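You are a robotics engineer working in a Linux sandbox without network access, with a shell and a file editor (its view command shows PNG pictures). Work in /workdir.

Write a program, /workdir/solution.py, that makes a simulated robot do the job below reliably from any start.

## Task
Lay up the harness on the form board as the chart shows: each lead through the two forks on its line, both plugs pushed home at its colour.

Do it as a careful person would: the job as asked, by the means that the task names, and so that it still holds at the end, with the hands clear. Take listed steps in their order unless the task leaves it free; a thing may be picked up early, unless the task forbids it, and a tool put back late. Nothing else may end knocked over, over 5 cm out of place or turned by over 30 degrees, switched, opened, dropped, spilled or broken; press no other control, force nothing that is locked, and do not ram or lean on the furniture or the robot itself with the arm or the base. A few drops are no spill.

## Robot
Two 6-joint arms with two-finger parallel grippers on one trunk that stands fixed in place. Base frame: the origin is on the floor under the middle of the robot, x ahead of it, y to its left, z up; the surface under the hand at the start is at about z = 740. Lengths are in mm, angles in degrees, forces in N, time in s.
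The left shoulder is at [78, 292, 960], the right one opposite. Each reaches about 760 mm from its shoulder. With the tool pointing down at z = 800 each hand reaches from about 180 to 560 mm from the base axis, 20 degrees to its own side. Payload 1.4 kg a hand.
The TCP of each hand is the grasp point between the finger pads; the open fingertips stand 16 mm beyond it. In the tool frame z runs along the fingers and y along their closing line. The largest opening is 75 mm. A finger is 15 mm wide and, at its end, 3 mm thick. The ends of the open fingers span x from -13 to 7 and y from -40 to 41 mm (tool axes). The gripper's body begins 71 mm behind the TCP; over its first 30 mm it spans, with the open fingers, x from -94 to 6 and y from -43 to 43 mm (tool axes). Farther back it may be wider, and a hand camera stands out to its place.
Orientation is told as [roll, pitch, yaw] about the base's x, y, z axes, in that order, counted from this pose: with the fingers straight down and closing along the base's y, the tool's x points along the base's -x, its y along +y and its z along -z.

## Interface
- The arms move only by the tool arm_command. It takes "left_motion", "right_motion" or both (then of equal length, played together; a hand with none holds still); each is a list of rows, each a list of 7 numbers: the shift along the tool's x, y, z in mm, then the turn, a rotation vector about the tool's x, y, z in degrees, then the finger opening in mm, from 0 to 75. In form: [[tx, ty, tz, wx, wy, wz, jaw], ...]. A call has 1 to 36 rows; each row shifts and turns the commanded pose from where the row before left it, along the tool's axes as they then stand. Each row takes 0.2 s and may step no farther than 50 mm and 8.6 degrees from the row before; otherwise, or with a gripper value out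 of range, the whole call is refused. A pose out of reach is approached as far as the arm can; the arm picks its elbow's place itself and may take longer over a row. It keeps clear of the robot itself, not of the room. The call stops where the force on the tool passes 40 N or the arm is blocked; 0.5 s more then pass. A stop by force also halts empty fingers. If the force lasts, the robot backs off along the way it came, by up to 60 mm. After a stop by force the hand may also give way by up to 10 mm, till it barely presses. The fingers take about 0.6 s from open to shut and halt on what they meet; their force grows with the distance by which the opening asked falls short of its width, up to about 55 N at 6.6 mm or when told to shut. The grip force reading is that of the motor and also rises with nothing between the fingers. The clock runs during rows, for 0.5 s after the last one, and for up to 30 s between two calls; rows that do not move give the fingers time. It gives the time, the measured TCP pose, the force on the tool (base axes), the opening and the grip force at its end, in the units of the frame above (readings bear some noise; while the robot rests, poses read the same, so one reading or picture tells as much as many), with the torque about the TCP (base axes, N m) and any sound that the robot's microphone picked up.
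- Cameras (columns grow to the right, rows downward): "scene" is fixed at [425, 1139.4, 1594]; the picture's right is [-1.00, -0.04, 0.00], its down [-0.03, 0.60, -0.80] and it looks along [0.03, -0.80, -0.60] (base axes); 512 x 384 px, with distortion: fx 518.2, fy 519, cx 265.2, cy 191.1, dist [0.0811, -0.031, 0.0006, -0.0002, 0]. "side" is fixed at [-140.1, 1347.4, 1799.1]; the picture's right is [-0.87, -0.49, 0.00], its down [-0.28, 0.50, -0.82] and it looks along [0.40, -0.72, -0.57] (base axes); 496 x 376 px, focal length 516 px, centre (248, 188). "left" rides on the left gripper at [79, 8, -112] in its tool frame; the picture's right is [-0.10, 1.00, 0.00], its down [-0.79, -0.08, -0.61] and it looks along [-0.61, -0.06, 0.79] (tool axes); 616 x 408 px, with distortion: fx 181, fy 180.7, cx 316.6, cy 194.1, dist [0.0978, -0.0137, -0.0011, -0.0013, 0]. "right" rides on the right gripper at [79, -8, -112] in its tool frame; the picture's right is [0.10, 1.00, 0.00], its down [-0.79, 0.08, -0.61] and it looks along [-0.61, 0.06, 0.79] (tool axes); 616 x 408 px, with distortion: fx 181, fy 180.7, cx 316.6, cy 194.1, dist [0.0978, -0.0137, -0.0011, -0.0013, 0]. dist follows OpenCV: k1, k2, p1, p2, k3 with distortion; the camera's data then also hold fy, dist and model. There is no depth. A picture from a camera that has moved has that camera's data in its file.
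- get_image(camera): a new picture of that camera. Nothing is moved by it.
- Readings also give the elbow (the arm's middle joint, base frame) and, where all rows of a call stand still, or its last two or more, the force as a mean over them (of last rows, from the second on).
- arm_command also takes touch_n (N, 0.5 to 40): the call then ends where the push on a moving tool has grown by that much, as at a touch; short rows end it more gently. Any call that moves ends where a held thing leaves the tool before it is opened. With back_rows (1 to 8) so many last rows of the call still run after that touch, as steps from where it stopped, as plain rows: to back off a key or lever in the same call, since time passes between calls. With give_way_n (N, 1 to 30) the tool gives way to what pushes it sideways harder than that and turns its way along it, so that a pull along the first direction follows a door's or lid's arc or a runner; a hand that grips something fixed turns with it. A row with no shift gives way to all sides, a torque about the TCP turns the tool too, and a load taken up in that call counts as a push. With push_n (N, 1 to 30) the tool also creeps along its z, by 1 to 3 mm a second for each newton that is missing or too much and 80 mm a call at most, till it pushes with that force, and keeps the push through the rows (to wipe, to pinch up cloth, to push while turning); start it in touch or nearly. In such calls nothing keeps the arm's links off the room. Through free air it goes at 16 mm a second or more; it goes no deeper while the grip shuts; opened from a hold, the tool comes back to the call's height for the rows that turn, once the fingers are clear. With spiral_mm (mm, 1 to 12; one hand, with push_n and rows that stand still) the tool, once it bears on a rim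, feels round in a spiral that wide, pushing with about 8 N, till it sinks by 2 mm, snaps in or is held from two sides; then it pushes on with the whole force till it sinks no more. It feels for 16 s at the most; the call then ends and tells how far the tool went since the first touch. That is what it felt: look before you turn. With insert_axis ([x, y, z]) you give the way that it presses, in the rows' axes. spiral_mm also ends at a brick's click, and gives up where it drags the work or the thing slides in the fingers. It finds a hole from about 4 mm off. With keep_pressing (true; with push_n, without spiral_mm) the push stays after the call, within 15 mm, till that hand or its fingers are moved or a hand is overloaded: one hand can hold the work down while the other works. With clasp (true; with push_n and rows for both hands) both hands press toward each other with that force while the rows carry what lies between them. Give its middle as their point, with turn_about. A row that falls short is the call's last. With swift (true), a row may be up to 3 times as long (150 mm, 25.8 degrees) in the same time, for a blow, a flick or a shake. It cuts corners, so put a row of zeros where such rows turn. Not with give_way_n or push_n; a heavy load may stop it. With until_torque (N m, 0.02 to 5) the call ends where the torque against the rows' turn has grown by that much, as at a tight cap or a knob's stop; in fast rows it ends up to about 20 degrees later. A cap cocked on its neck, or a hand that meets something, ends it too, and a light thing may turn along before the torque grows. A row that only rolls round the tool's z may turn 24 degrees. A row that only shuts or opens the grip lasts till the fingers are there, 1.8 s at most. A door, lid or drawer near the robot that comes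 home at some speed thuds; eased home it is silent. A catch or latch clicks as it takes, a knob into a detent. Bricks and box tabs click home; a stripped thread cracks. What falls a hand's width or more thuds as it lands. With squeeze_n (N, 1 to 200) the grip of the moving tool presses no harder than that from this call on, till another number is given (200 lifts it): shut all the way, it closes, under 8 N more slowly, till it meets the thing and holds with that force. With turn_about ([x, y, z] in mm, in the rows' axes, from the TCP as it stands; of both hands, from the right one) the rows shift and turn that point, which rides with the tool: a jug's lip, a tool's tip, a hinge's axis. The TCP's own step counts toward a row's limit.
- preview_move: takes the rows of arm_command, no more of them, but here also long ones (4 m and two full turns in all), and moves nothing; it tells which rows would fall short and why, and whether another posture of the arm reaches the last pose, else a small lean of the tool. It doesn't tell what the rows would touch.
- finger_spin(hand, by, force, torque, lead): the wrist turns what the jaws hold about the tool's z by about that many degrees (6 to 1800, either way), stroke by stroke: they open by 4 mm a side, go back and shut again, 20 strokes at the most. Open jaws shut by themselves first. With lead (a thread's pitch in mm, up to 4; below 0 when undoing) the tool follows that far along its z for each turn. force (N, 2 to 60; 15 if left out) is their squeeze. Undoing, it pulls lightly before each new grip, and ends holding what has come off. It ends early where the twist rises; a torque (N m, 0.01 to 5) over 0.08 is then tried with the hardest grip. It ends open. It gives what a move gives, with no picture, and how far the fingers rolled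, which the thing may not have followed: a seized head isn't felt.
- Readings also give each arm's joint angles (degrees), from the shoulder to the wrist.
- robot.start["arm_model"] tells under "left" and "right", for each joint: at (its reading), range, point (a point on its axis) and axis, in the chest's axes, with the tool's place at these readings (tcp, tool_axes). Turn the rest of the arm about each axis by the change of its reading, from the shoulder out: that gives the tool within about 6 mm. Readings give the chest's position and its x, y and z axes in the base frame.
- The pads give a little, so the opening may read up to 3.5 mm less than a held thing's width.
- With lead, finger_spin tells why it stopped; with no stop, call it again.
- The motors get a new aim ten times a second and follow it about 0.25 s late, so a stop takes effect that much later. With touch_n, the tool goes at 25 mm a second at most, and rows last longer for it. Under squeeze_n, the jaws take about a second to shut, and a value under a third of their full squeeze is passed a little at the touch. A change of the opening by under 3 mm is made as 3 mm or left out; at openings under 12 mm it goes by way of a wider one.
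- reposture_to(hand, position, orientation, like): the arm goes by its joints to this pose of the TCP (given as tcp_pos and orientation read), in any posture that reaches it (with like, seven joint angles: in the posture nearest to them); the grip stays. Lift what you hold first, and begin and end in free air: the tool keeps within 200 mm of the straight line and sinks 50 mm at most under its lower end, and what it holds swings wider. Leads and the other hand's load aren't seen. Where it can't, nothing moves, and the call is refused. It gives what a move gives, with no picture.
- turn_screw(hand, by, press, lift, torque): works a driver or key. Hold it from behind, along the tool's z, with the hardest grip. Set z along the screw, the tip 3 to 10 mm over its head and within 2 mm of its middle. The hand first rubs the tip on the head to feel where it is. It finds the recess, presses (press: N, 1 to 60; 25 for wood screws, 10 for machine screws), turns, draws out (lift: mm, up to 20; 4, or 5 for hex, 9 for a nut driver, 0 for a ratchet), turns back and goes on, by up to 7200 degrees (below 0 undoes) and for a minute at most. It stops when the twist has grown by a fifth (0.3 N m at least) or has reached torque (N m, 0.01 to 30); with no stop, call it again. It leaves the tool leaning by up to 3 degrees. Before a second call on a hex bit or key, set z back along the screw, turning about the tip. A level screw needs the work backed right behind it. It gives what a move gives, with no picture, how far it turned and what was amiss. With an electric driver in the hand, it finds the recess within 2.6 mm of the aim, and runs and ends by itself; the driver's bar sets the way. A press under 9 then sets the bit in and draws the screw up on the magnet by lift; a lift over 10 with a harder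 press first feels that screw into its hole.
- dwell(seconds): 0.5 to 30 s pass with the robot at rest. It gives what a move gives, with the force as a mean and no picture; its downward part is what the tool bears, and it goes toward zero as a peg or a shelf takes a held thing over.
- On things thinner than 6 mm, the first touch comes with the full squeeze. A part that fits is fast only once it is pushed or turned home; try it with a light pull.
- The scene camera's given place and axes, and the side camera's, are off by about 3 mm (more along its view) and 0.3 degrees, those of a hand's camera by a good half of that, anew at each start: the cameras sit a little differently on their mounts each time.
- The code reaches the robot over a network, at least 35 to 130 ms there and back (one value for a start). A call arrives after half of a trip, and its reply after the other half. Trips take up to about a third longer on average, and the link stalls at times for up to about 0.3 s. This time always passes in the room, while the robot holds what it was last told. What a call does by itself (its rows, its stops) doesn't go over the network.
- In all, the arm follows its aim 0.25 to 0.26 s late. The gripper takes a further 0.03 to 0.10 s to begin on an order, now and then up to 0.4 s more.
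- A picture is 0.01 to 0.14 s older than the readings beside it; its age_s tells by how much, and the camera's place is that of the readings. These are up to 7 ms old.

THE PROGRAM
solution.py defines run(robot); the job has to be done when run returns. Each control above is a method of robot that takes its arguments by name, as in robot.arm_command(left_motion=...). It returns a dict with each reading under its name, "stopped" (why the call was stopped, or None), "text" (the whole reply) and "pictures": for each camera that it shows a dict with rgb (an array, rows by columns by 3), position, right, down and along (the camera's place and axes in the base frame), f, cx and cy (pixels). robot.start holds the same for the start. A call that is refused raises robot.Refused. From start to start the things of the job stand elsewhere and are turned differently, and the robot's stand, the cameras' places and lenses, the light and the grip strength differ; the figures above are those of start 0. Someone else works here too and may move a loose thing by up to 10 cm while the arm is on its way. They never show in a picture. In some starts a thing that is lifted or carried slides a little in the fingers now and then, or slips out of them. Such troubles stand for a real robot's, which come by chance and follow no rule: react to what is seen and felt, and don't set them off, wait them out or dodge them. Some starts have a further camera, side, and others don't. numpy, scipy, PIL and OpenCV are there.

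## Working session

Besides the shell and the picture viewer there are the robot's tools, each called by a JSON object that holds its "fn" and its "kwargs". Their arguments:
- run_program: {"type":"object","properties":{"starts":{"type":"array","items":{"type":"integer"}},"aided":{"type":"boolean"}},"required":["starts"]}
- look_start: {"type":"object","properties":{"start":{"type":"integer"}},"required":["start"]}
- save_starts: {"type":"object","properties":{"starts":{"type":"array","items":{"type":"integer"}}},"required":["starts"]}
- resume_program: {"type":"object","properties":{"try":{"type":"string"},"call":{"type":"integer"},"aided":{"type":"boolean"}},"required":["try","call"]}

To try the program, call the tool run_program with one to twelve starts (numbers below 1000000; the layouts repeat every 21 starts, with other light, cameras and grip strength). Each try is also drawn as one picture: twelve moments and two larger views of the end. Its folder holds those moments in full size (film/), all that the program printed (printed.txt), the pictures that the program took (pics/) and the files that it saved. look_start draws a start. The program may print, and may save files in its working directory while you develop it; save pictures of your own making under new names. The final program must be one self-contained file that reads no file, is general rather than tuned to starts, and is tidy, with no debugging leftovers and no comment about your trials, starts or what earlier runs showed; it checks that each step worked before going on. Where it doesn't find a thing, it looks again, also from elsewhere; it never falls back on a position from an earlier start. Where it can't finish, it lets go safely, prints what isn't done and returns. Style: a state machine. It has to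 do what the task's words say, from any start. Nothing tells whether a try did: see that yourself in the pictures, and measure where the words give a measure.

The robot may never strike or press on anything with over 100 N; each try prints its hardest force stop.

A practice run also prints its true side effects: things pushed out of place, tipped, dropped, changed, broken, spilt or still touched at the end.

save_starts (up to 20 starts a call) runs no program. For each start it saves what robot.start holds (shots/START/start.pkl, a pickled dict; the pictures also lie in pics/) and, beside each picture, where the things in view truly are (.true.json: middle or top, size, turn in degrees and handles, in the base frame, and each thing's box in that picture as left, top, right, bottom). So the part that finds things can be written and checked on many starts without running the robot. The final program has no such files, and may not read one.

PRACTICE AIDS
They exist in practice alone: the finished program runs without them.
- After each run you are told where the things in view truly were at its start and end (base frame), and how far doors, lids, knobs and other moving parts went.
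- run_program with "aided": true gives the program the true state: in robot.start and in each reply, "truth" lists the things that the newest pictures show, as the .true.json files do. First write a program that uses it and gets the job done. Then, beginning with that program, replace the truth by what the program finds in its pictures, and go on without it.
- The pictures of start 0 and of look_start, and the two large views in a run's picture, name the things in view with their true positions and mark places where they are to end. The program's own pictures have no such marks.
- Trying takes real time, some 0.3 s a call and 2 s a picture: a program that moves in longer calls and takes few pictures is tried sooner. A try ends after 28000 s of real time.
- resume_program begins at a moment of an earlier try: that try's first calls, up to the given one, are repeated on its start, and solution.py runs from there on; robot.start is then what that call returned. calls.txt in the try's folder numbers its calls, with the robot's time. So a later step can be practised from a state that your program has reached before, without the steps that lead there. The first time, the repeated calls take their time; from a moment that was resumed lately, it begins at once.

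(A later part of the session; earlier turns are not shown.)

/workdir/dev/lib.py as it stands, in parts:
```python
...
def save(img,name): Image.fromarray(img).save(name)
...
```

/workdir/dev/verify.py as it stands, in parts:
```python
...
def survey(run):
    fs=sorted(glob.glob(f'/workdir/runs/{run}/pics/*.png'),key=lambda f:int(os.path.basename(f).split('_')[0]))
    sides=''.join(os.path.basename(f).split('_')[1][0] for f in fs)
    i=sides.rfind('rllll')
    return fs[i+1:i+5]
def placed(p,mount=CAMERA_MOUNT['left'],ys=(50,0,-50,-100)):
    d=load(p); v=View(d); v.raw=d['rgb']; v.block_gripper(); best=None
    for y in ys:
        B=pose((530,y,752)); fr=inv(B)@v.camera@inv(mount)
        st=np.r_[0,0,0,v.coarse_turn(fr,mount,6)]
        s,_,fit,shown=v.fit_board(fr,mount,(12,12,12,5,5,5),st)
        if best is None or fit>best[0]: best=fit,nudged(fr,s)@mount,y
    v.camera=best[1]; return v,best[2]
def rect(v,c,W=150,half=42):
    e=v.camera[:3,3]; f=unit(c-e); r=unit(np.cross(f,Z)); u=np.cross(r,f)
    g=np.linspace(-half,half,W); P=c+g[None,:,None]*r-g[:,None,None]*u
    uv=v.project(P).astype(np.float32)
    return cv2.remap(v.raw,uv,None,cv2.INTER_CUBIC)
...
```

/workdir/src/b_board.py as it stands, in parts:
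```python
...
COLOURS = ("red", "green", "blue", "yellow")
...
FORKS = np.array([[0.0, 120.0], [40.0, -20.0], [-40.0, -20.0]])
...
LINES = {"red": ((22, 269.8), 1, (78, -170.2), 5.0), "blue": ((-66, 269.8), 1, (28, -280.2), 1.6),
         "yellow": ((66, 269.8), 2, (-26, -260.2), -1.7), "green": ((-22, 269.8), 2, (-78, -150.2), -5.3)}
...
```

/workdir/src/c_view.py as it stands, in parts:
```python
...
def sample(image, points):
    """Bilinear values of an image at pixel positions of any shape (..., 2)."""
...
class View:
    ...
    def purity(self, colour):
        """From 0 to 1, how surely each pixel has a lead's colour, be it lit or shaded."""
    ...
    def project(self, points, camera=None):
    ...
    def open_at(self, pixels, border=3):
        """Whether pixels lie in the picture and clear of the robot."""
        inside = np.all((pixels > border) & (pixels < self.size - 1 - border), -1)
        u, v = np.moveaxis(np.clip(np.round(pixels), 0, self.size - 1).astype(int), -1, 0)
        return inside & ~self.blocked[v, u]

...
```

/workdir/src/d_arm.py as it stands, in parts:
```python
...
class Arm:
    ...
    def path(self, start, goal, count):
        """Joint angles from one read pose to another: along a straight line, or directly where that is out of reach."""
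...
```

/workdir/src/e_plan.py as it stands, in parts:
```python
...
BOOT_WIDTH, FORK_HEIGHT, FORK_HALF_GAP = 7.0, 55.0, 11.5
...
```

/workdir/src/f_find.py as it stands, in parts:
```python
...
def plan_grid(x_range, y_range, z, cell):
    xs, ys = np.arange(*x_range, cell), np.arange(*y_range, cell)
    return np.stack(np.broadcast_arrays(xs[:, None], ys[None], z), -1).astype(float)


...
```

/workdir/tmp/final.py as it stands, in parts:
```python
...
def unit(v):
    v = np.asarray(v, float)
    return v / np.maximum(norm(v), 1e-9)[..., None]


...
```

View /workdir/tmp/v.png

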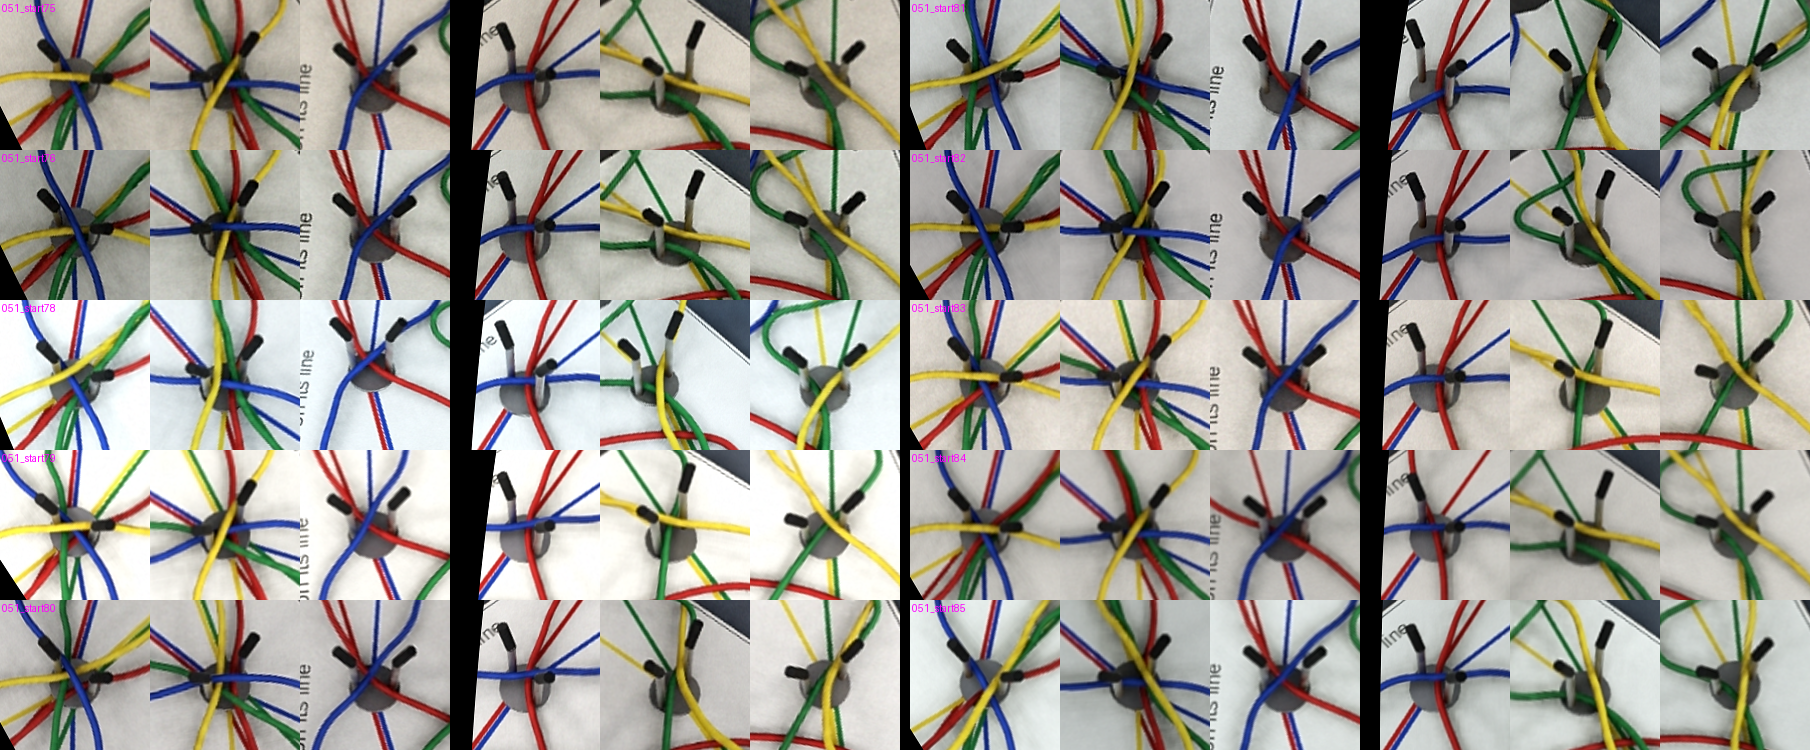

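View /workdir/runs/051_start77/film.png

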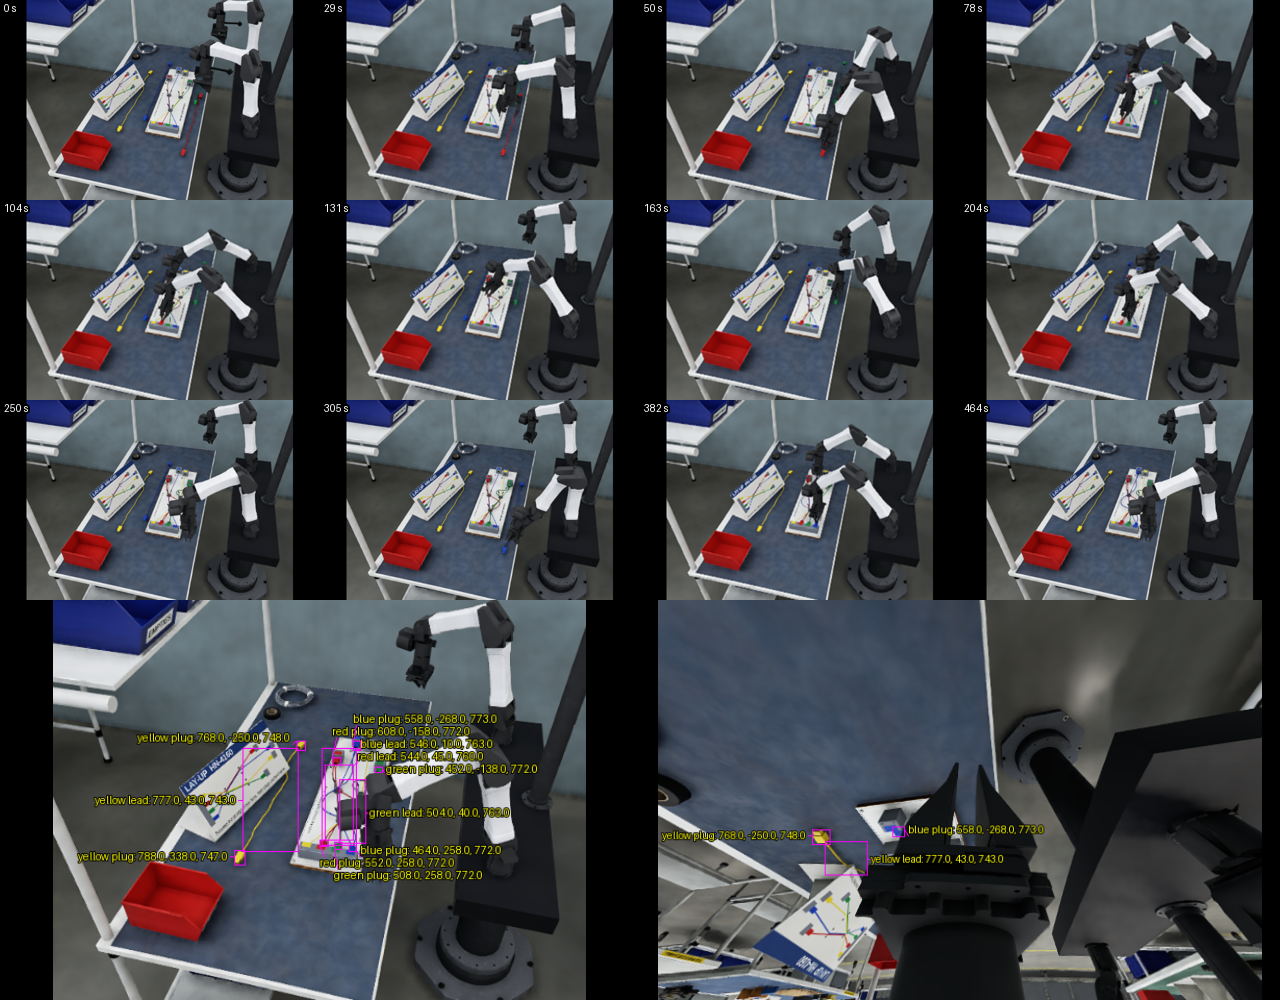

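```bash
cd /workdir; cat > dev/verify3.py <<'EOF'
import sys
args=sys.argv[1:]; sys.argv=sys.argv[:1]
exec(open('/workdir/dev/verify.py').read().split('rows=[]')[0])
rows=[]
for run,f in zip(args[::2],map(int,args[1::2])):
    V=[];ys=(50,0,-50,-100)
    for p in survey(run):
        v,y=placed(p,ys=ys); V.append(v); ys=(y,)
    rows.append(np.hstack([rect(v,np.r_[FORKS[f],22],320,48) for v in V]))
Image.fromarray(np.vstack(rows)).save('/workdir/tmp/v.png')
EOF
python3 dev/verify3.py 051_start81 2 051_start78 1 051_start81 0
```

```text
(no output)
```

View /workdir/tmp/v.png

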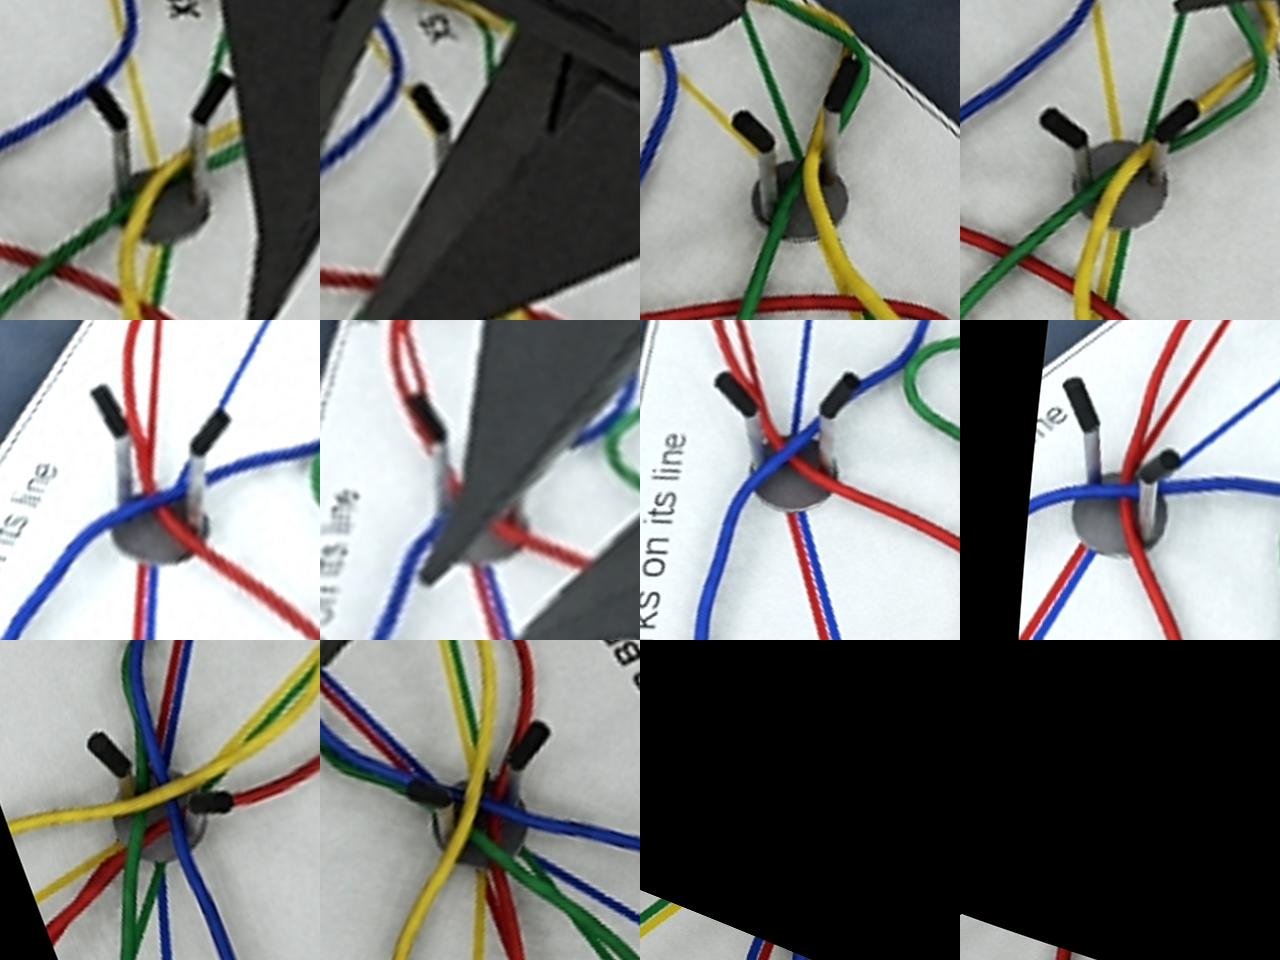

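```bash
cd /workdir; cat dev/forks.py | head -40; grep -h ' fork ' runs/0[34]*/trace.txt | grep -v '^ ' | awk '{split($4,a,"@"); split($5,b,"@"); if (b[1]>a[1]+0.05 && b[1]>0.5) print}' | head -20
cat > dev/verify4.py <<'EOF'
import sys
runs=sys.argv[1:]; sys.argv=sys.argv[:1]
exec(open('/workdir/dev/verify.py').read().split('rows=[]')[0])
import pickle
def scores(views,colour,fork):
    places = plan_grid((-70, 71), (2, 80), 0, 2.0)[..., [0, 2, 1]].reshape(-1, 3)
    ways = unit([(x, 1, z) for x in (-1.2, -0.8, -0.4, 0, 0.4, 0.8, 1.2) for z in (-0.4, 0, 0.4)])
    st, worth = ways[:, None] * np.arange(0, 16, 4.0)[:, None], 0
    for side in (-1, 1):
        points = np.r_[fork, 0] + places[:, None, None] + side * st
        total, count = 0, 0
        for view in views:
            px = view.project(points); seen = view.open_at(px)
            total, count = total + np.sum(seen * sample(view.purity(colour), px), -1), count + np.sum(seen, -1)
        worth = worth + (total / np.maximum(count, 10)).max(1) / 2
    inside = (np.abs(places[:, 0]) < FORK_HALF_GAP) & (places[:, 2] < FORK_HEIGHT - 10)
    o=places[~inside][worth[~inside].argmax()]
    return worth[inside].max(),worth[~inside].max(),o[0],o[2]
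out=[]
for run in runs:
    V=[];ys=(50,0,-50,-100)
    for p in survey(run):
        v,y=placed(p,ys=ys); V.append(v); ys=(y,)
    for c in COLOURS:
        for f in (0,LINES[c][1]):
            i,o,x,z=scores(V,c,FORKS[f]); out.append((round(float(o-max(.62,i+.05)),2),run,c,f,round(float(i),2),round(float(o),2),int(x),int(z)))
for r in sorted(out)[::-1][:16]: print(*r)
EOF
python3 dev/verify4.py $(cd runs; ls -d 05[01]_* | grep -v '7[47]')
```

```text
exec(open('/workdir/dev/lib.py').read())
out=[]
def trace(tag,e,*a): out.append(a)
rows=[]
for f in sorted(glob.glob(f'/workdir/runs/{sys.argv[1]}_*/ev.pkl')):
    d=f.split('/')[-2]; E=[e for e in pickle.load(open(f,'rb')) if e[1]=='survey'][-4:]
    if len(E)<4: continue
    M=picmap(d); V=[]
    for e in E:
        v=View(load_pic(M[e[0]])); v.block_gripper(); v.camera=e[4]; V.append(v)
    s=''
    for c in COLOURS:
        for fk in FORKS[[0,LINES[c][1]]]:
            m=misses_fork(V,E[0][9],c,fk); a=out[-1]
            i,o=float(a[1][:4]),float(a[2][:4])
            s+=f" {c[0]}{i:.2f}/{o:.2f}"+('!'+a[2][4:] if m else '')
    print(d[2:].replace('_start',' '),s)
406 fork  y 0.09@4,44 0.80@-70,10
504 fork  y 0.40@-10,44 0.70@-16,16
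484 fork  b 0.66@-10,2 1.00@-16,6
959 fork  y 0.22@2,44 0.54@-70,24
1053 fork  y 0.19@2,44 0.80@-70,20
1053 fork  y 0.22@4,34 0.80@-52,2
471 fork  b 0.67@-10,2 1.00@-18,8
-0.02 051_start81 green 2 0.74 0.77 -22 40
-0.03 051_start78 blue 1 0.69 0.7 14 2
-0.05 051_start84 yellow 2 1.0 1.0 -12 2
-0.05 051_start79 blue 1 0.99 0.99 12 2
-0.05 050_start68 blue 1 1.0 1.0 12 2
-0.05 050_start63 yellow 2 1.0 1.0 -12 2
-0.06 051_start83 yellow 2 1.0 0.99 -12 4
-0.06 050_start69 yellow 2 1.0 0.99 -12 2
-0.06 050_start67 yellow 2 1.0 0.99 -12 2
-0.07 050_start73 yellow 2 1.0 0.98 -12 2
-0.07 050_start71 yellow 2 1.0 0.98 -12 2
-0.08 051_start75 yellow 2 1.0 0.97 -12 2
-0.08 050_start65 yellow 2 1.0 0.97 -12 8
-0.08 050_start20 yellow 2 1.0 0.96 -12 6
-0.09 051_start76 yellow 2 1.0 0.96 -12 2
-0.09 050_start68 green 2 0.78 0.74 -22 42
```

```bash
cd /workdir; python3 - <<'EOF'
import glob,os,json,numpy as np
from PIL import Image,ImageDraw
ims=[]
for run in ('051_start74','051_start77'):
    fs=sorted(glob.glob(f'/workdir/runs/{run}/pics/*.png'),key=lambda f:int(os.path.basename(f).split('_')[0]))
    fs=[f for f in fs if 8<int(os.path.basename(f).split('_')[0])<27]
    print([os.path.basename(f) for f in fs])
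    for f in fs[-5:-1] if 'scene' in fs[-1] or 'side' in fs[-1] else fs[-4:]:
        im=Image.open(f).convert('RGB'); ImageDraw.Draw(im).text((2,2),run[-2:]+' '+os.path.basename(f),fill=(255,0,255)); ims.append(im.resize((462,306)))
M=Image.new('RGB',(462*4,612))
for i,im in enumerate(ims): M.paste(im,(462*(i%4),306*(i//4)))
M.save('tmp/m.png')
EOF
ls runs | grep -E 'start(11|14|32|35)$' | tr '\n' ' '; ls dev/e2[0-9].py dev/e3*.py | tr '\n' ' '; for f in dev/e2[5-9].py dev/e3[0-3].py; do echo "== $f"; head -c 400 $f; done
```

```text
['009_right.png', '012_left.png', '013_right.png', '015_left.png', '016_right.png', '019_left.png', '020_right.png', '022_left.png', '023_right.png', '026_scene.png']
['009_right.png', '011_left.png', '012_right.png', '015_left.png', '016_right.png', '018_left.png', '019_right.png', '022_left.png', '023_right.png', '025_left.png', '026_right.png']
016_start14 018_start14 029_start11 030_start11 031_start11 031_start14 032_start11 033_start14 034_start11 034_start14 035_start11 035_start14 042_start11 042_start14 043_start11 043_start14 045_start11 045_start14 046_start32 046_start35 047_start32 dev/e20.py dev/e21.py dev/e22.py dev/e23.py dev/e24.py dev/e25.py dev/e26.py dev/e27.py dev/e28.py dev/e29.py dev/e3.py dev/e30.py dev/e31.py dev/e32.py dev/e33.py == dev/e25.py
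def run(robot):
    robot=Spy(robot)
    try:
        job,rig,chart,near,far,f,n,corner=prepare(robot)
        if not grab(job,near): return
        note('corner',corner,'f',f,'w',near.arm.width)
        rig.travel(far.arm,reaching(far.arm,within_reach(far.arm,corner-190*f+70*n+130*Z)))
        status(robot,job,'held',far.arm)
        p0=near.plug; d=0
        for step in (15,15,20,30,40,60,80,80,== dev/e26.py


def run(robot):
    robot=Spy(robot)
    try:
        job=Job(robot); rig=job.rig
        job.find_the_board(); job.calibrate(); job.survey()
        for col in job.waiting[2:4]:
            job.colour=col; job.ends=job.leads[col]; job.locate()
            for end in job.ends[::-1]:
                for k in range(3):
                    if end.lying is None: job.locate()
                    plan== dev/e27.py


def stage(end,name,rec):
    view=end.rig.look(end.arm,loaded=True); t=SPY.plug(end.colour,end.lying[:3,3])
    rec.append((name,SPY.n,view.tool,view.counts,view.doubt,end.arm.read,end.arm.command,t,end.arm.force,end.arm.width,end.rig.board))
def pick2(self,grip,rec):
    rig, arm, planned = self.rig, self.arm, self.lying
    slant, outward = abs(grip[0, 2]), np.sign(grip[0, 2]) * X
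    short, u== dev/e28.py


def stage(end,name,rec):
    view=end.rig.look(end.arm,loaded=True); t=SPY.plug(end.colour,end.lying[:3,3])
    rec.append((name,SPY.n,view.tool,view.counts,view.doubt,end.arm.read,end.arm.command,t,end.arm.force,end.arm.width,end.rig.board))
def pick2(self,grip,rec):
    rig, arm, planned = self.rig, self.arm, self.lying
    slant, outward = abs(grip[0, 2]), np.sign(grip[0, 2]) * X
    short, u== dev/e29.py


def stage(end,name,rec):
    view=end.rig.look(end.arm,loaded=True); t=SPY.plug(end.colour,end.lying[:3,3])
    rec.append((name,SPY.n,view.tool,view.counts,view.doubt,end.arm.read,end.arm.command,t,end.arm.force,end.arm.width,end.rig.board))
def pick2(self,grip,rec):
    rig, arm, planned = self.rig, self.arm, self.lying
    slant, outward = abs(grip[0, 2]), np.sign(grip[0, 2]) * X
    short, u== dev/e30.py


def run(robot):
    robot=Spy(robot)
    try:
        job=Job(robot); rig=job.rig
        job.find_the_board(); job.calibrate(); job.survey()
        for col in job.waiting[1:4]:
            job.colour=col; job.ends=job.leads[col]; job.locate()
            for end in job.ends[::-1]:
                home=end.lying
                for k in range(3 if col in('blue','yellow') else 1):
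              == dev/e31.py
def chart_frame(c,near):
    f=turn(c['yaw']*Z)@X; f=f*np.sign(f@near.arm.outward); n=np.cross(Z,f); n*=-np.sign(n[0])
    corner=np.array(c['centre'])+210*f+71*n; corner[2]=740
    return corner,f,n
def run(robot):
    robot=Spy(robot)
    try:
        job,rig,chart,near,far,f,n,corner=prepare(robot)
        board=rig.board
        if not grab(job,near): return
        note('corner',corner,'f',f,== dev/e32.py
def run(robot):
    robot=Spy(robot)
    try:
        job,rig,chart,near,far,f,n,corner=prepare(robot)
        board=rig.board; corner[2]=740; c=80 if job.colour=='blue' else 28
        if not (grab(job,far) and grab(job,near)): note('no pick'); return
        note('MARK',robot.n,'w',near.arm.width,far.arm.width)
        boot=apply(near.plug,BOOT); ell=norm((boot-corner)[:2]); entry=corner-c*f
   == dev/e33.py


def run(robot):
    robot=Spy(robot)
    try:
        job,rig,chart,near,far,f,n,corner=prepare(robot)
        board=rig.board; arm=near.arm
        if not grab(job,near): note('no pick'); return
        note('MARK',robot.n,'w',arm.width)
        def measure(tag):
            rig.look(arm); c=things(robot,'chart'); p=robot.plug(job.colour,arm.tool[:3,3])
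            if not c or not p: note(tag,'
```

View /workdir/tmp/m.png

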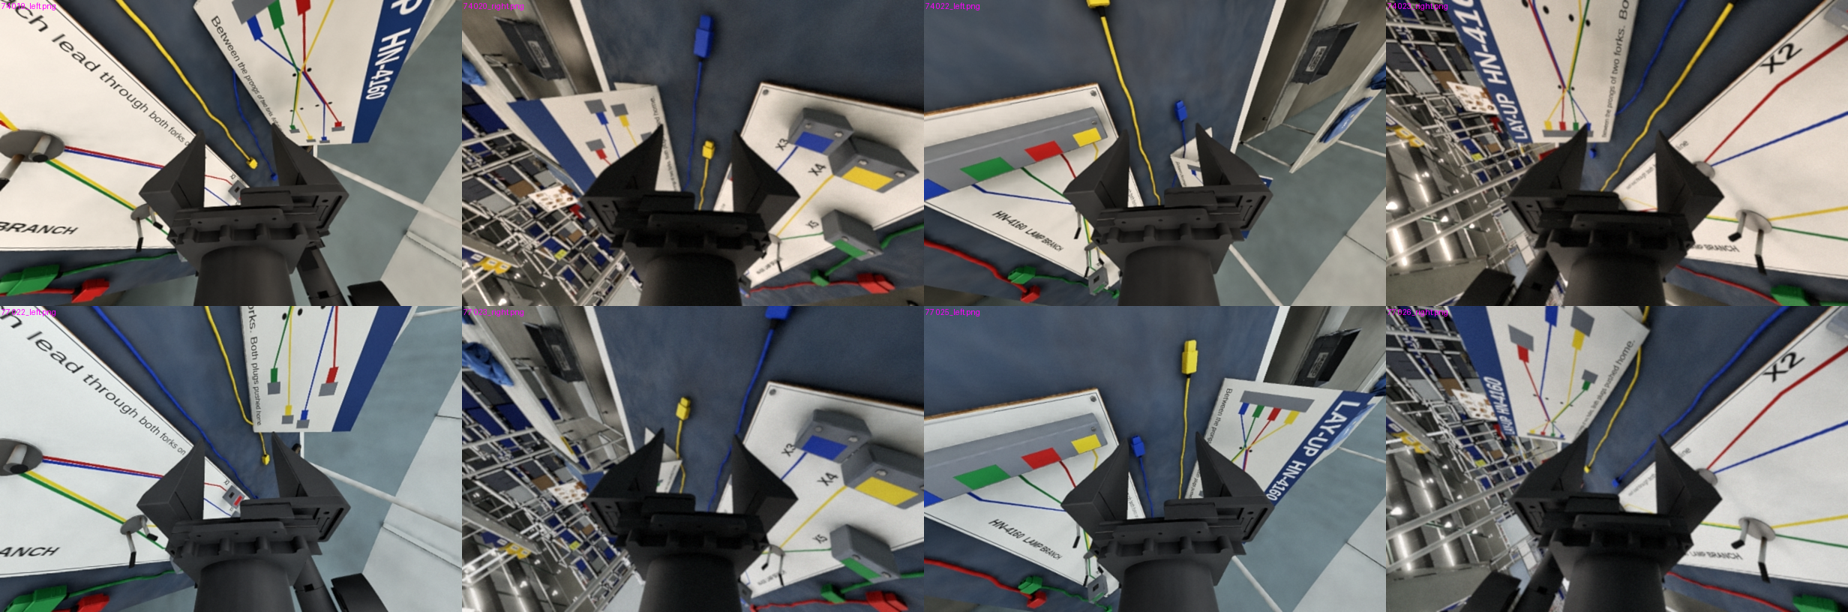

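```bash
cd /workdir; cat > dev/useq.py <<'EOF'
import glob,os,sys
for run in sys.argv[1:]:
    fs=sorted(glob.glob(f'/workdir/runs/{run}/pics/*.png'),key=lambda f:int(os.path.basename(f).split('_')[0]))
    out=[];last=None
    for f in fs:
        n,s=os.path.basename(f)[:-4].split('_'); s='s' if s in('scene','side') else s[0]
        if s==last: out[-1][2]=n; out[-1][3]+=1
        else: out.append([s,n,n,1]); last=s
    print(run,' '.join(f"{s}{a}-{b}({k})" if k>1 else f"{s}{a}" for s,a,b,k in out if k>4 or s=='s'))
EOF
python3 dev/useq.py 051_start85 050_start63 050_start64 051_start76 051_start83; python3 - <<'EOF'
from PIL import Image
im=Image.open('/workdir/runs/051_start85/film.png'); im.crop((0,0,1280,600)).save('/workdir/tmp/m.png')
EOF
```

```text
051_start85 s000 s000 s026-027(2) r044-080(7) r087-128(8) r136-155(5) r161-189(7) l223-237(7) r240-255(7) s278-279(2) s284-285(2) l318-333(8) r335-345(6) s366-367(2) l421-432(6) r434-446(6) s468-469(2) r486-509(6) s524-525(2) r527-561(9) s565-566(2) l596-607(6) r610-631(11) l643-671(13) r673-691(8) l702-713(6) r716-726(6) l739-767(13) r770-787(8) l797-811(7) r814-829(8) l842-852(5)
050_start63 s000 s000 s027-028(2) l067-079(6) r081-098(9) s123-124(2) l160-175(7) r179-195(8) s218-219(2) r221-234(5) l279-287(5) r289-305(8) s328-329(2) s334-335(2) l404-420(8) r423-505(47) l506-517(7) r525-540(5) l552-564(6) r567-611(24) l624-633(5)
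050_start64 s000 s000 s027-028(2) r045-066(5) r073-115(8) l151-165(7) r167-188(9) s212-213(2) l247-260(7) r263-273(6) s294-295(2) l349-360(6) r362-379(8) s401-402(2) r404-437(9) s441-442(2) l473-486(7) r490-511(11) l525-534(5)
051_start76 s000 s000 s026-027(2) l066-082(7) r086-099(6) s124-125(2) l160-178(9) r181-194(7) s215-216(2) r230-251(5) s273-274(2) l303-315(6) r318-331(7) s352-353(2) s393-394(2) l425-438(7) r440-453(7) l467-477(6)
051_start83 s000 s000 s026-027(2) l065-078(6) r080-095(7) s118-119(2) l155-175(9) r179-191(6) s214-215(2) s266-267(2) l299-316(9) r318-333(7) s355-356(2) s403-404(2) l433-444(6) r447-466(10) l479-488(5)
```

View /workdir/tmp/m.png

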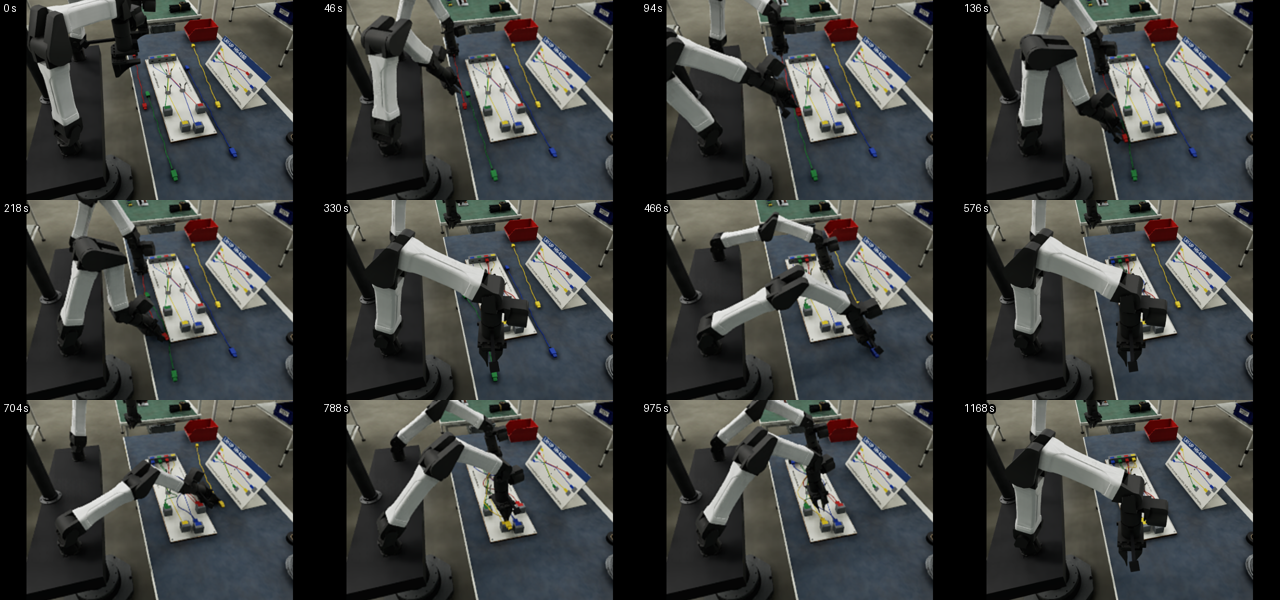

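```bash
cd /workdir; cat > dev/verify5.py <<'EOF'
import sys
args=sys.argv[1:]; sys.argv=sys.argv[:1]
src=open('/workdir/dev/verify4.py').read().split('out=[]\nfor run')[0].replace("runs=sys.argv[1:]; sys.argv=sys.argv[:1]",""); exec(src)
run,col=args[:2]; rows=[]
fs=sorted(glob.glob(f'/workdir/runs/{run}/pics/*_left.png'),key=lambda f:int(os.path.basename(f).split('_')[0]))
for a in map(int,args[2:]):
    V=[];ys=(50,0,-50,-100)
    for p in [f for f in fs if int(os.path.basename(f).split('_')[0])>=a][:4]:
        v,y=placed(p,ys=ys); V.append(v); ys=(y,)
    print(a,[np.round(scores(V,col,FORKS[f]),2).tolist() for f in (0,LINES[col][1])])
    rows.append(np.hstack([rect(V[k],np.r_[FORKS[f],26],256,55) for f,k in ((0,0),(0,1),(LINES[col][1],0),(LINES[col][1],2),(LINES[col][1],3))]))
Image.fromarray(np.vstack(rows)).save('/workdir/tmp/v.png')
EOF
ls runs/051_start85/pics | grep png | awk -F_ '$1>=628 && $1<=656 || $1>=724 && $1<=752' | tr '\n' ' '; python3 dev/verify5.py 051_start85 yellow 643 739 842
```

```text
629_right.png 631_right.png 638_left.png 640_right.png 643_left.png 645_left.png 647_left.png 649_left.png 652_left.png 654_left.png 724_right.png 726_right.png 734_left.png 736_right.png 739_left.png 741_left.png 743_left.png 745_left.png 748_left.png 750_left.png 643 [[0.8, 0.65, 12.0, 2.0], [0.26, 1.0, -64.0, 14.0]]
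739 [[0.72, 0.49, -8.0, 46.0], [0.27, 0.99, -56.0, 10.0]]
842 [[0.8, 0.59, -12.0, 10.0], [1.0, 0.74, -12.0, 6.0]]
```

View /workdir/tmp/v.png

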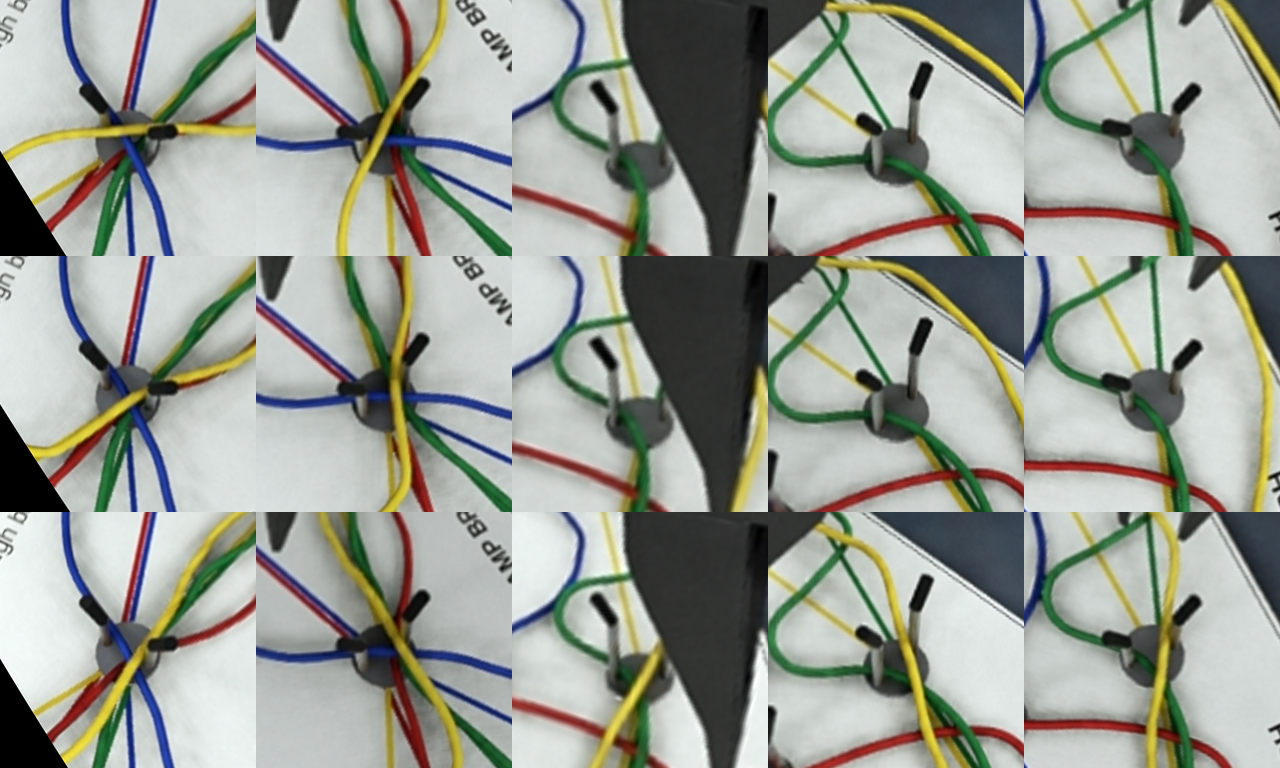

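```bash
cd /workdir; ls runs/051_start85/pics | grep png | awk -F_ '$1>=575 && $1<=613 || $1>=688 && $1<=718 || $1>=785 && $1<=816' | tr '\n' ' '; python3 - <<'EOF'
from PIL import Image,ImageDraw
import glob,os
P='/workdir/runs/051_start85/pics/'
fs=sorted(glob.glob(P+'*.png'),key=lambda f:int(os.path.basename(f).split('_')[0]))
def last(side,n): return [f for f in fs if side in f and int(os.path.basename(f).split('_')[0])<n][-1]
sel=[]
for a,b in ((596,610),(702,716),(797,814)):
    sel+=[last('left',a),last('left',a+1),last('right',b+1)]
M=Image.new('RGB',(3*560,3*370))
for i,f in enumerate(sel):
    im=Image.open(f).convert('RGB').crop((136,80,496,318)).resize((560,370),Image.BICUBIC); ImageDraw.Draw(im).text((2,2),os.path.basename(f),fill=(255,0,255)); M.paste(im,(560*(i%3),370*(i//3)))
M.save('/workdir/tmp/m.png')
EOF
```

```text
576_right.png 578_left.png 580_left.png 585_left.png 587_left.png 588_right.png 590_left.png 591_right.png 596_left.png 598_left.png 600_left.png 602_left.png 604_left.png 607_left.png 610_right.png 612_right.png 689_right.png 691_right.png 693_left.png 694_right.png 697_left.png 698_right.png 702_left.png 704_left.png 706_left.png 708_left.png 710_left.png 713_left.png 716_right.png 718_right.png 785_right.png 787_right.png 789_left.png 790_right.png 792_left.png 793_right.png 797_left.png 799_left.png 801_left.png 803_left.png 805_left.png 807_left.png 811_left.png 814_right.png 816_right.png 
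```

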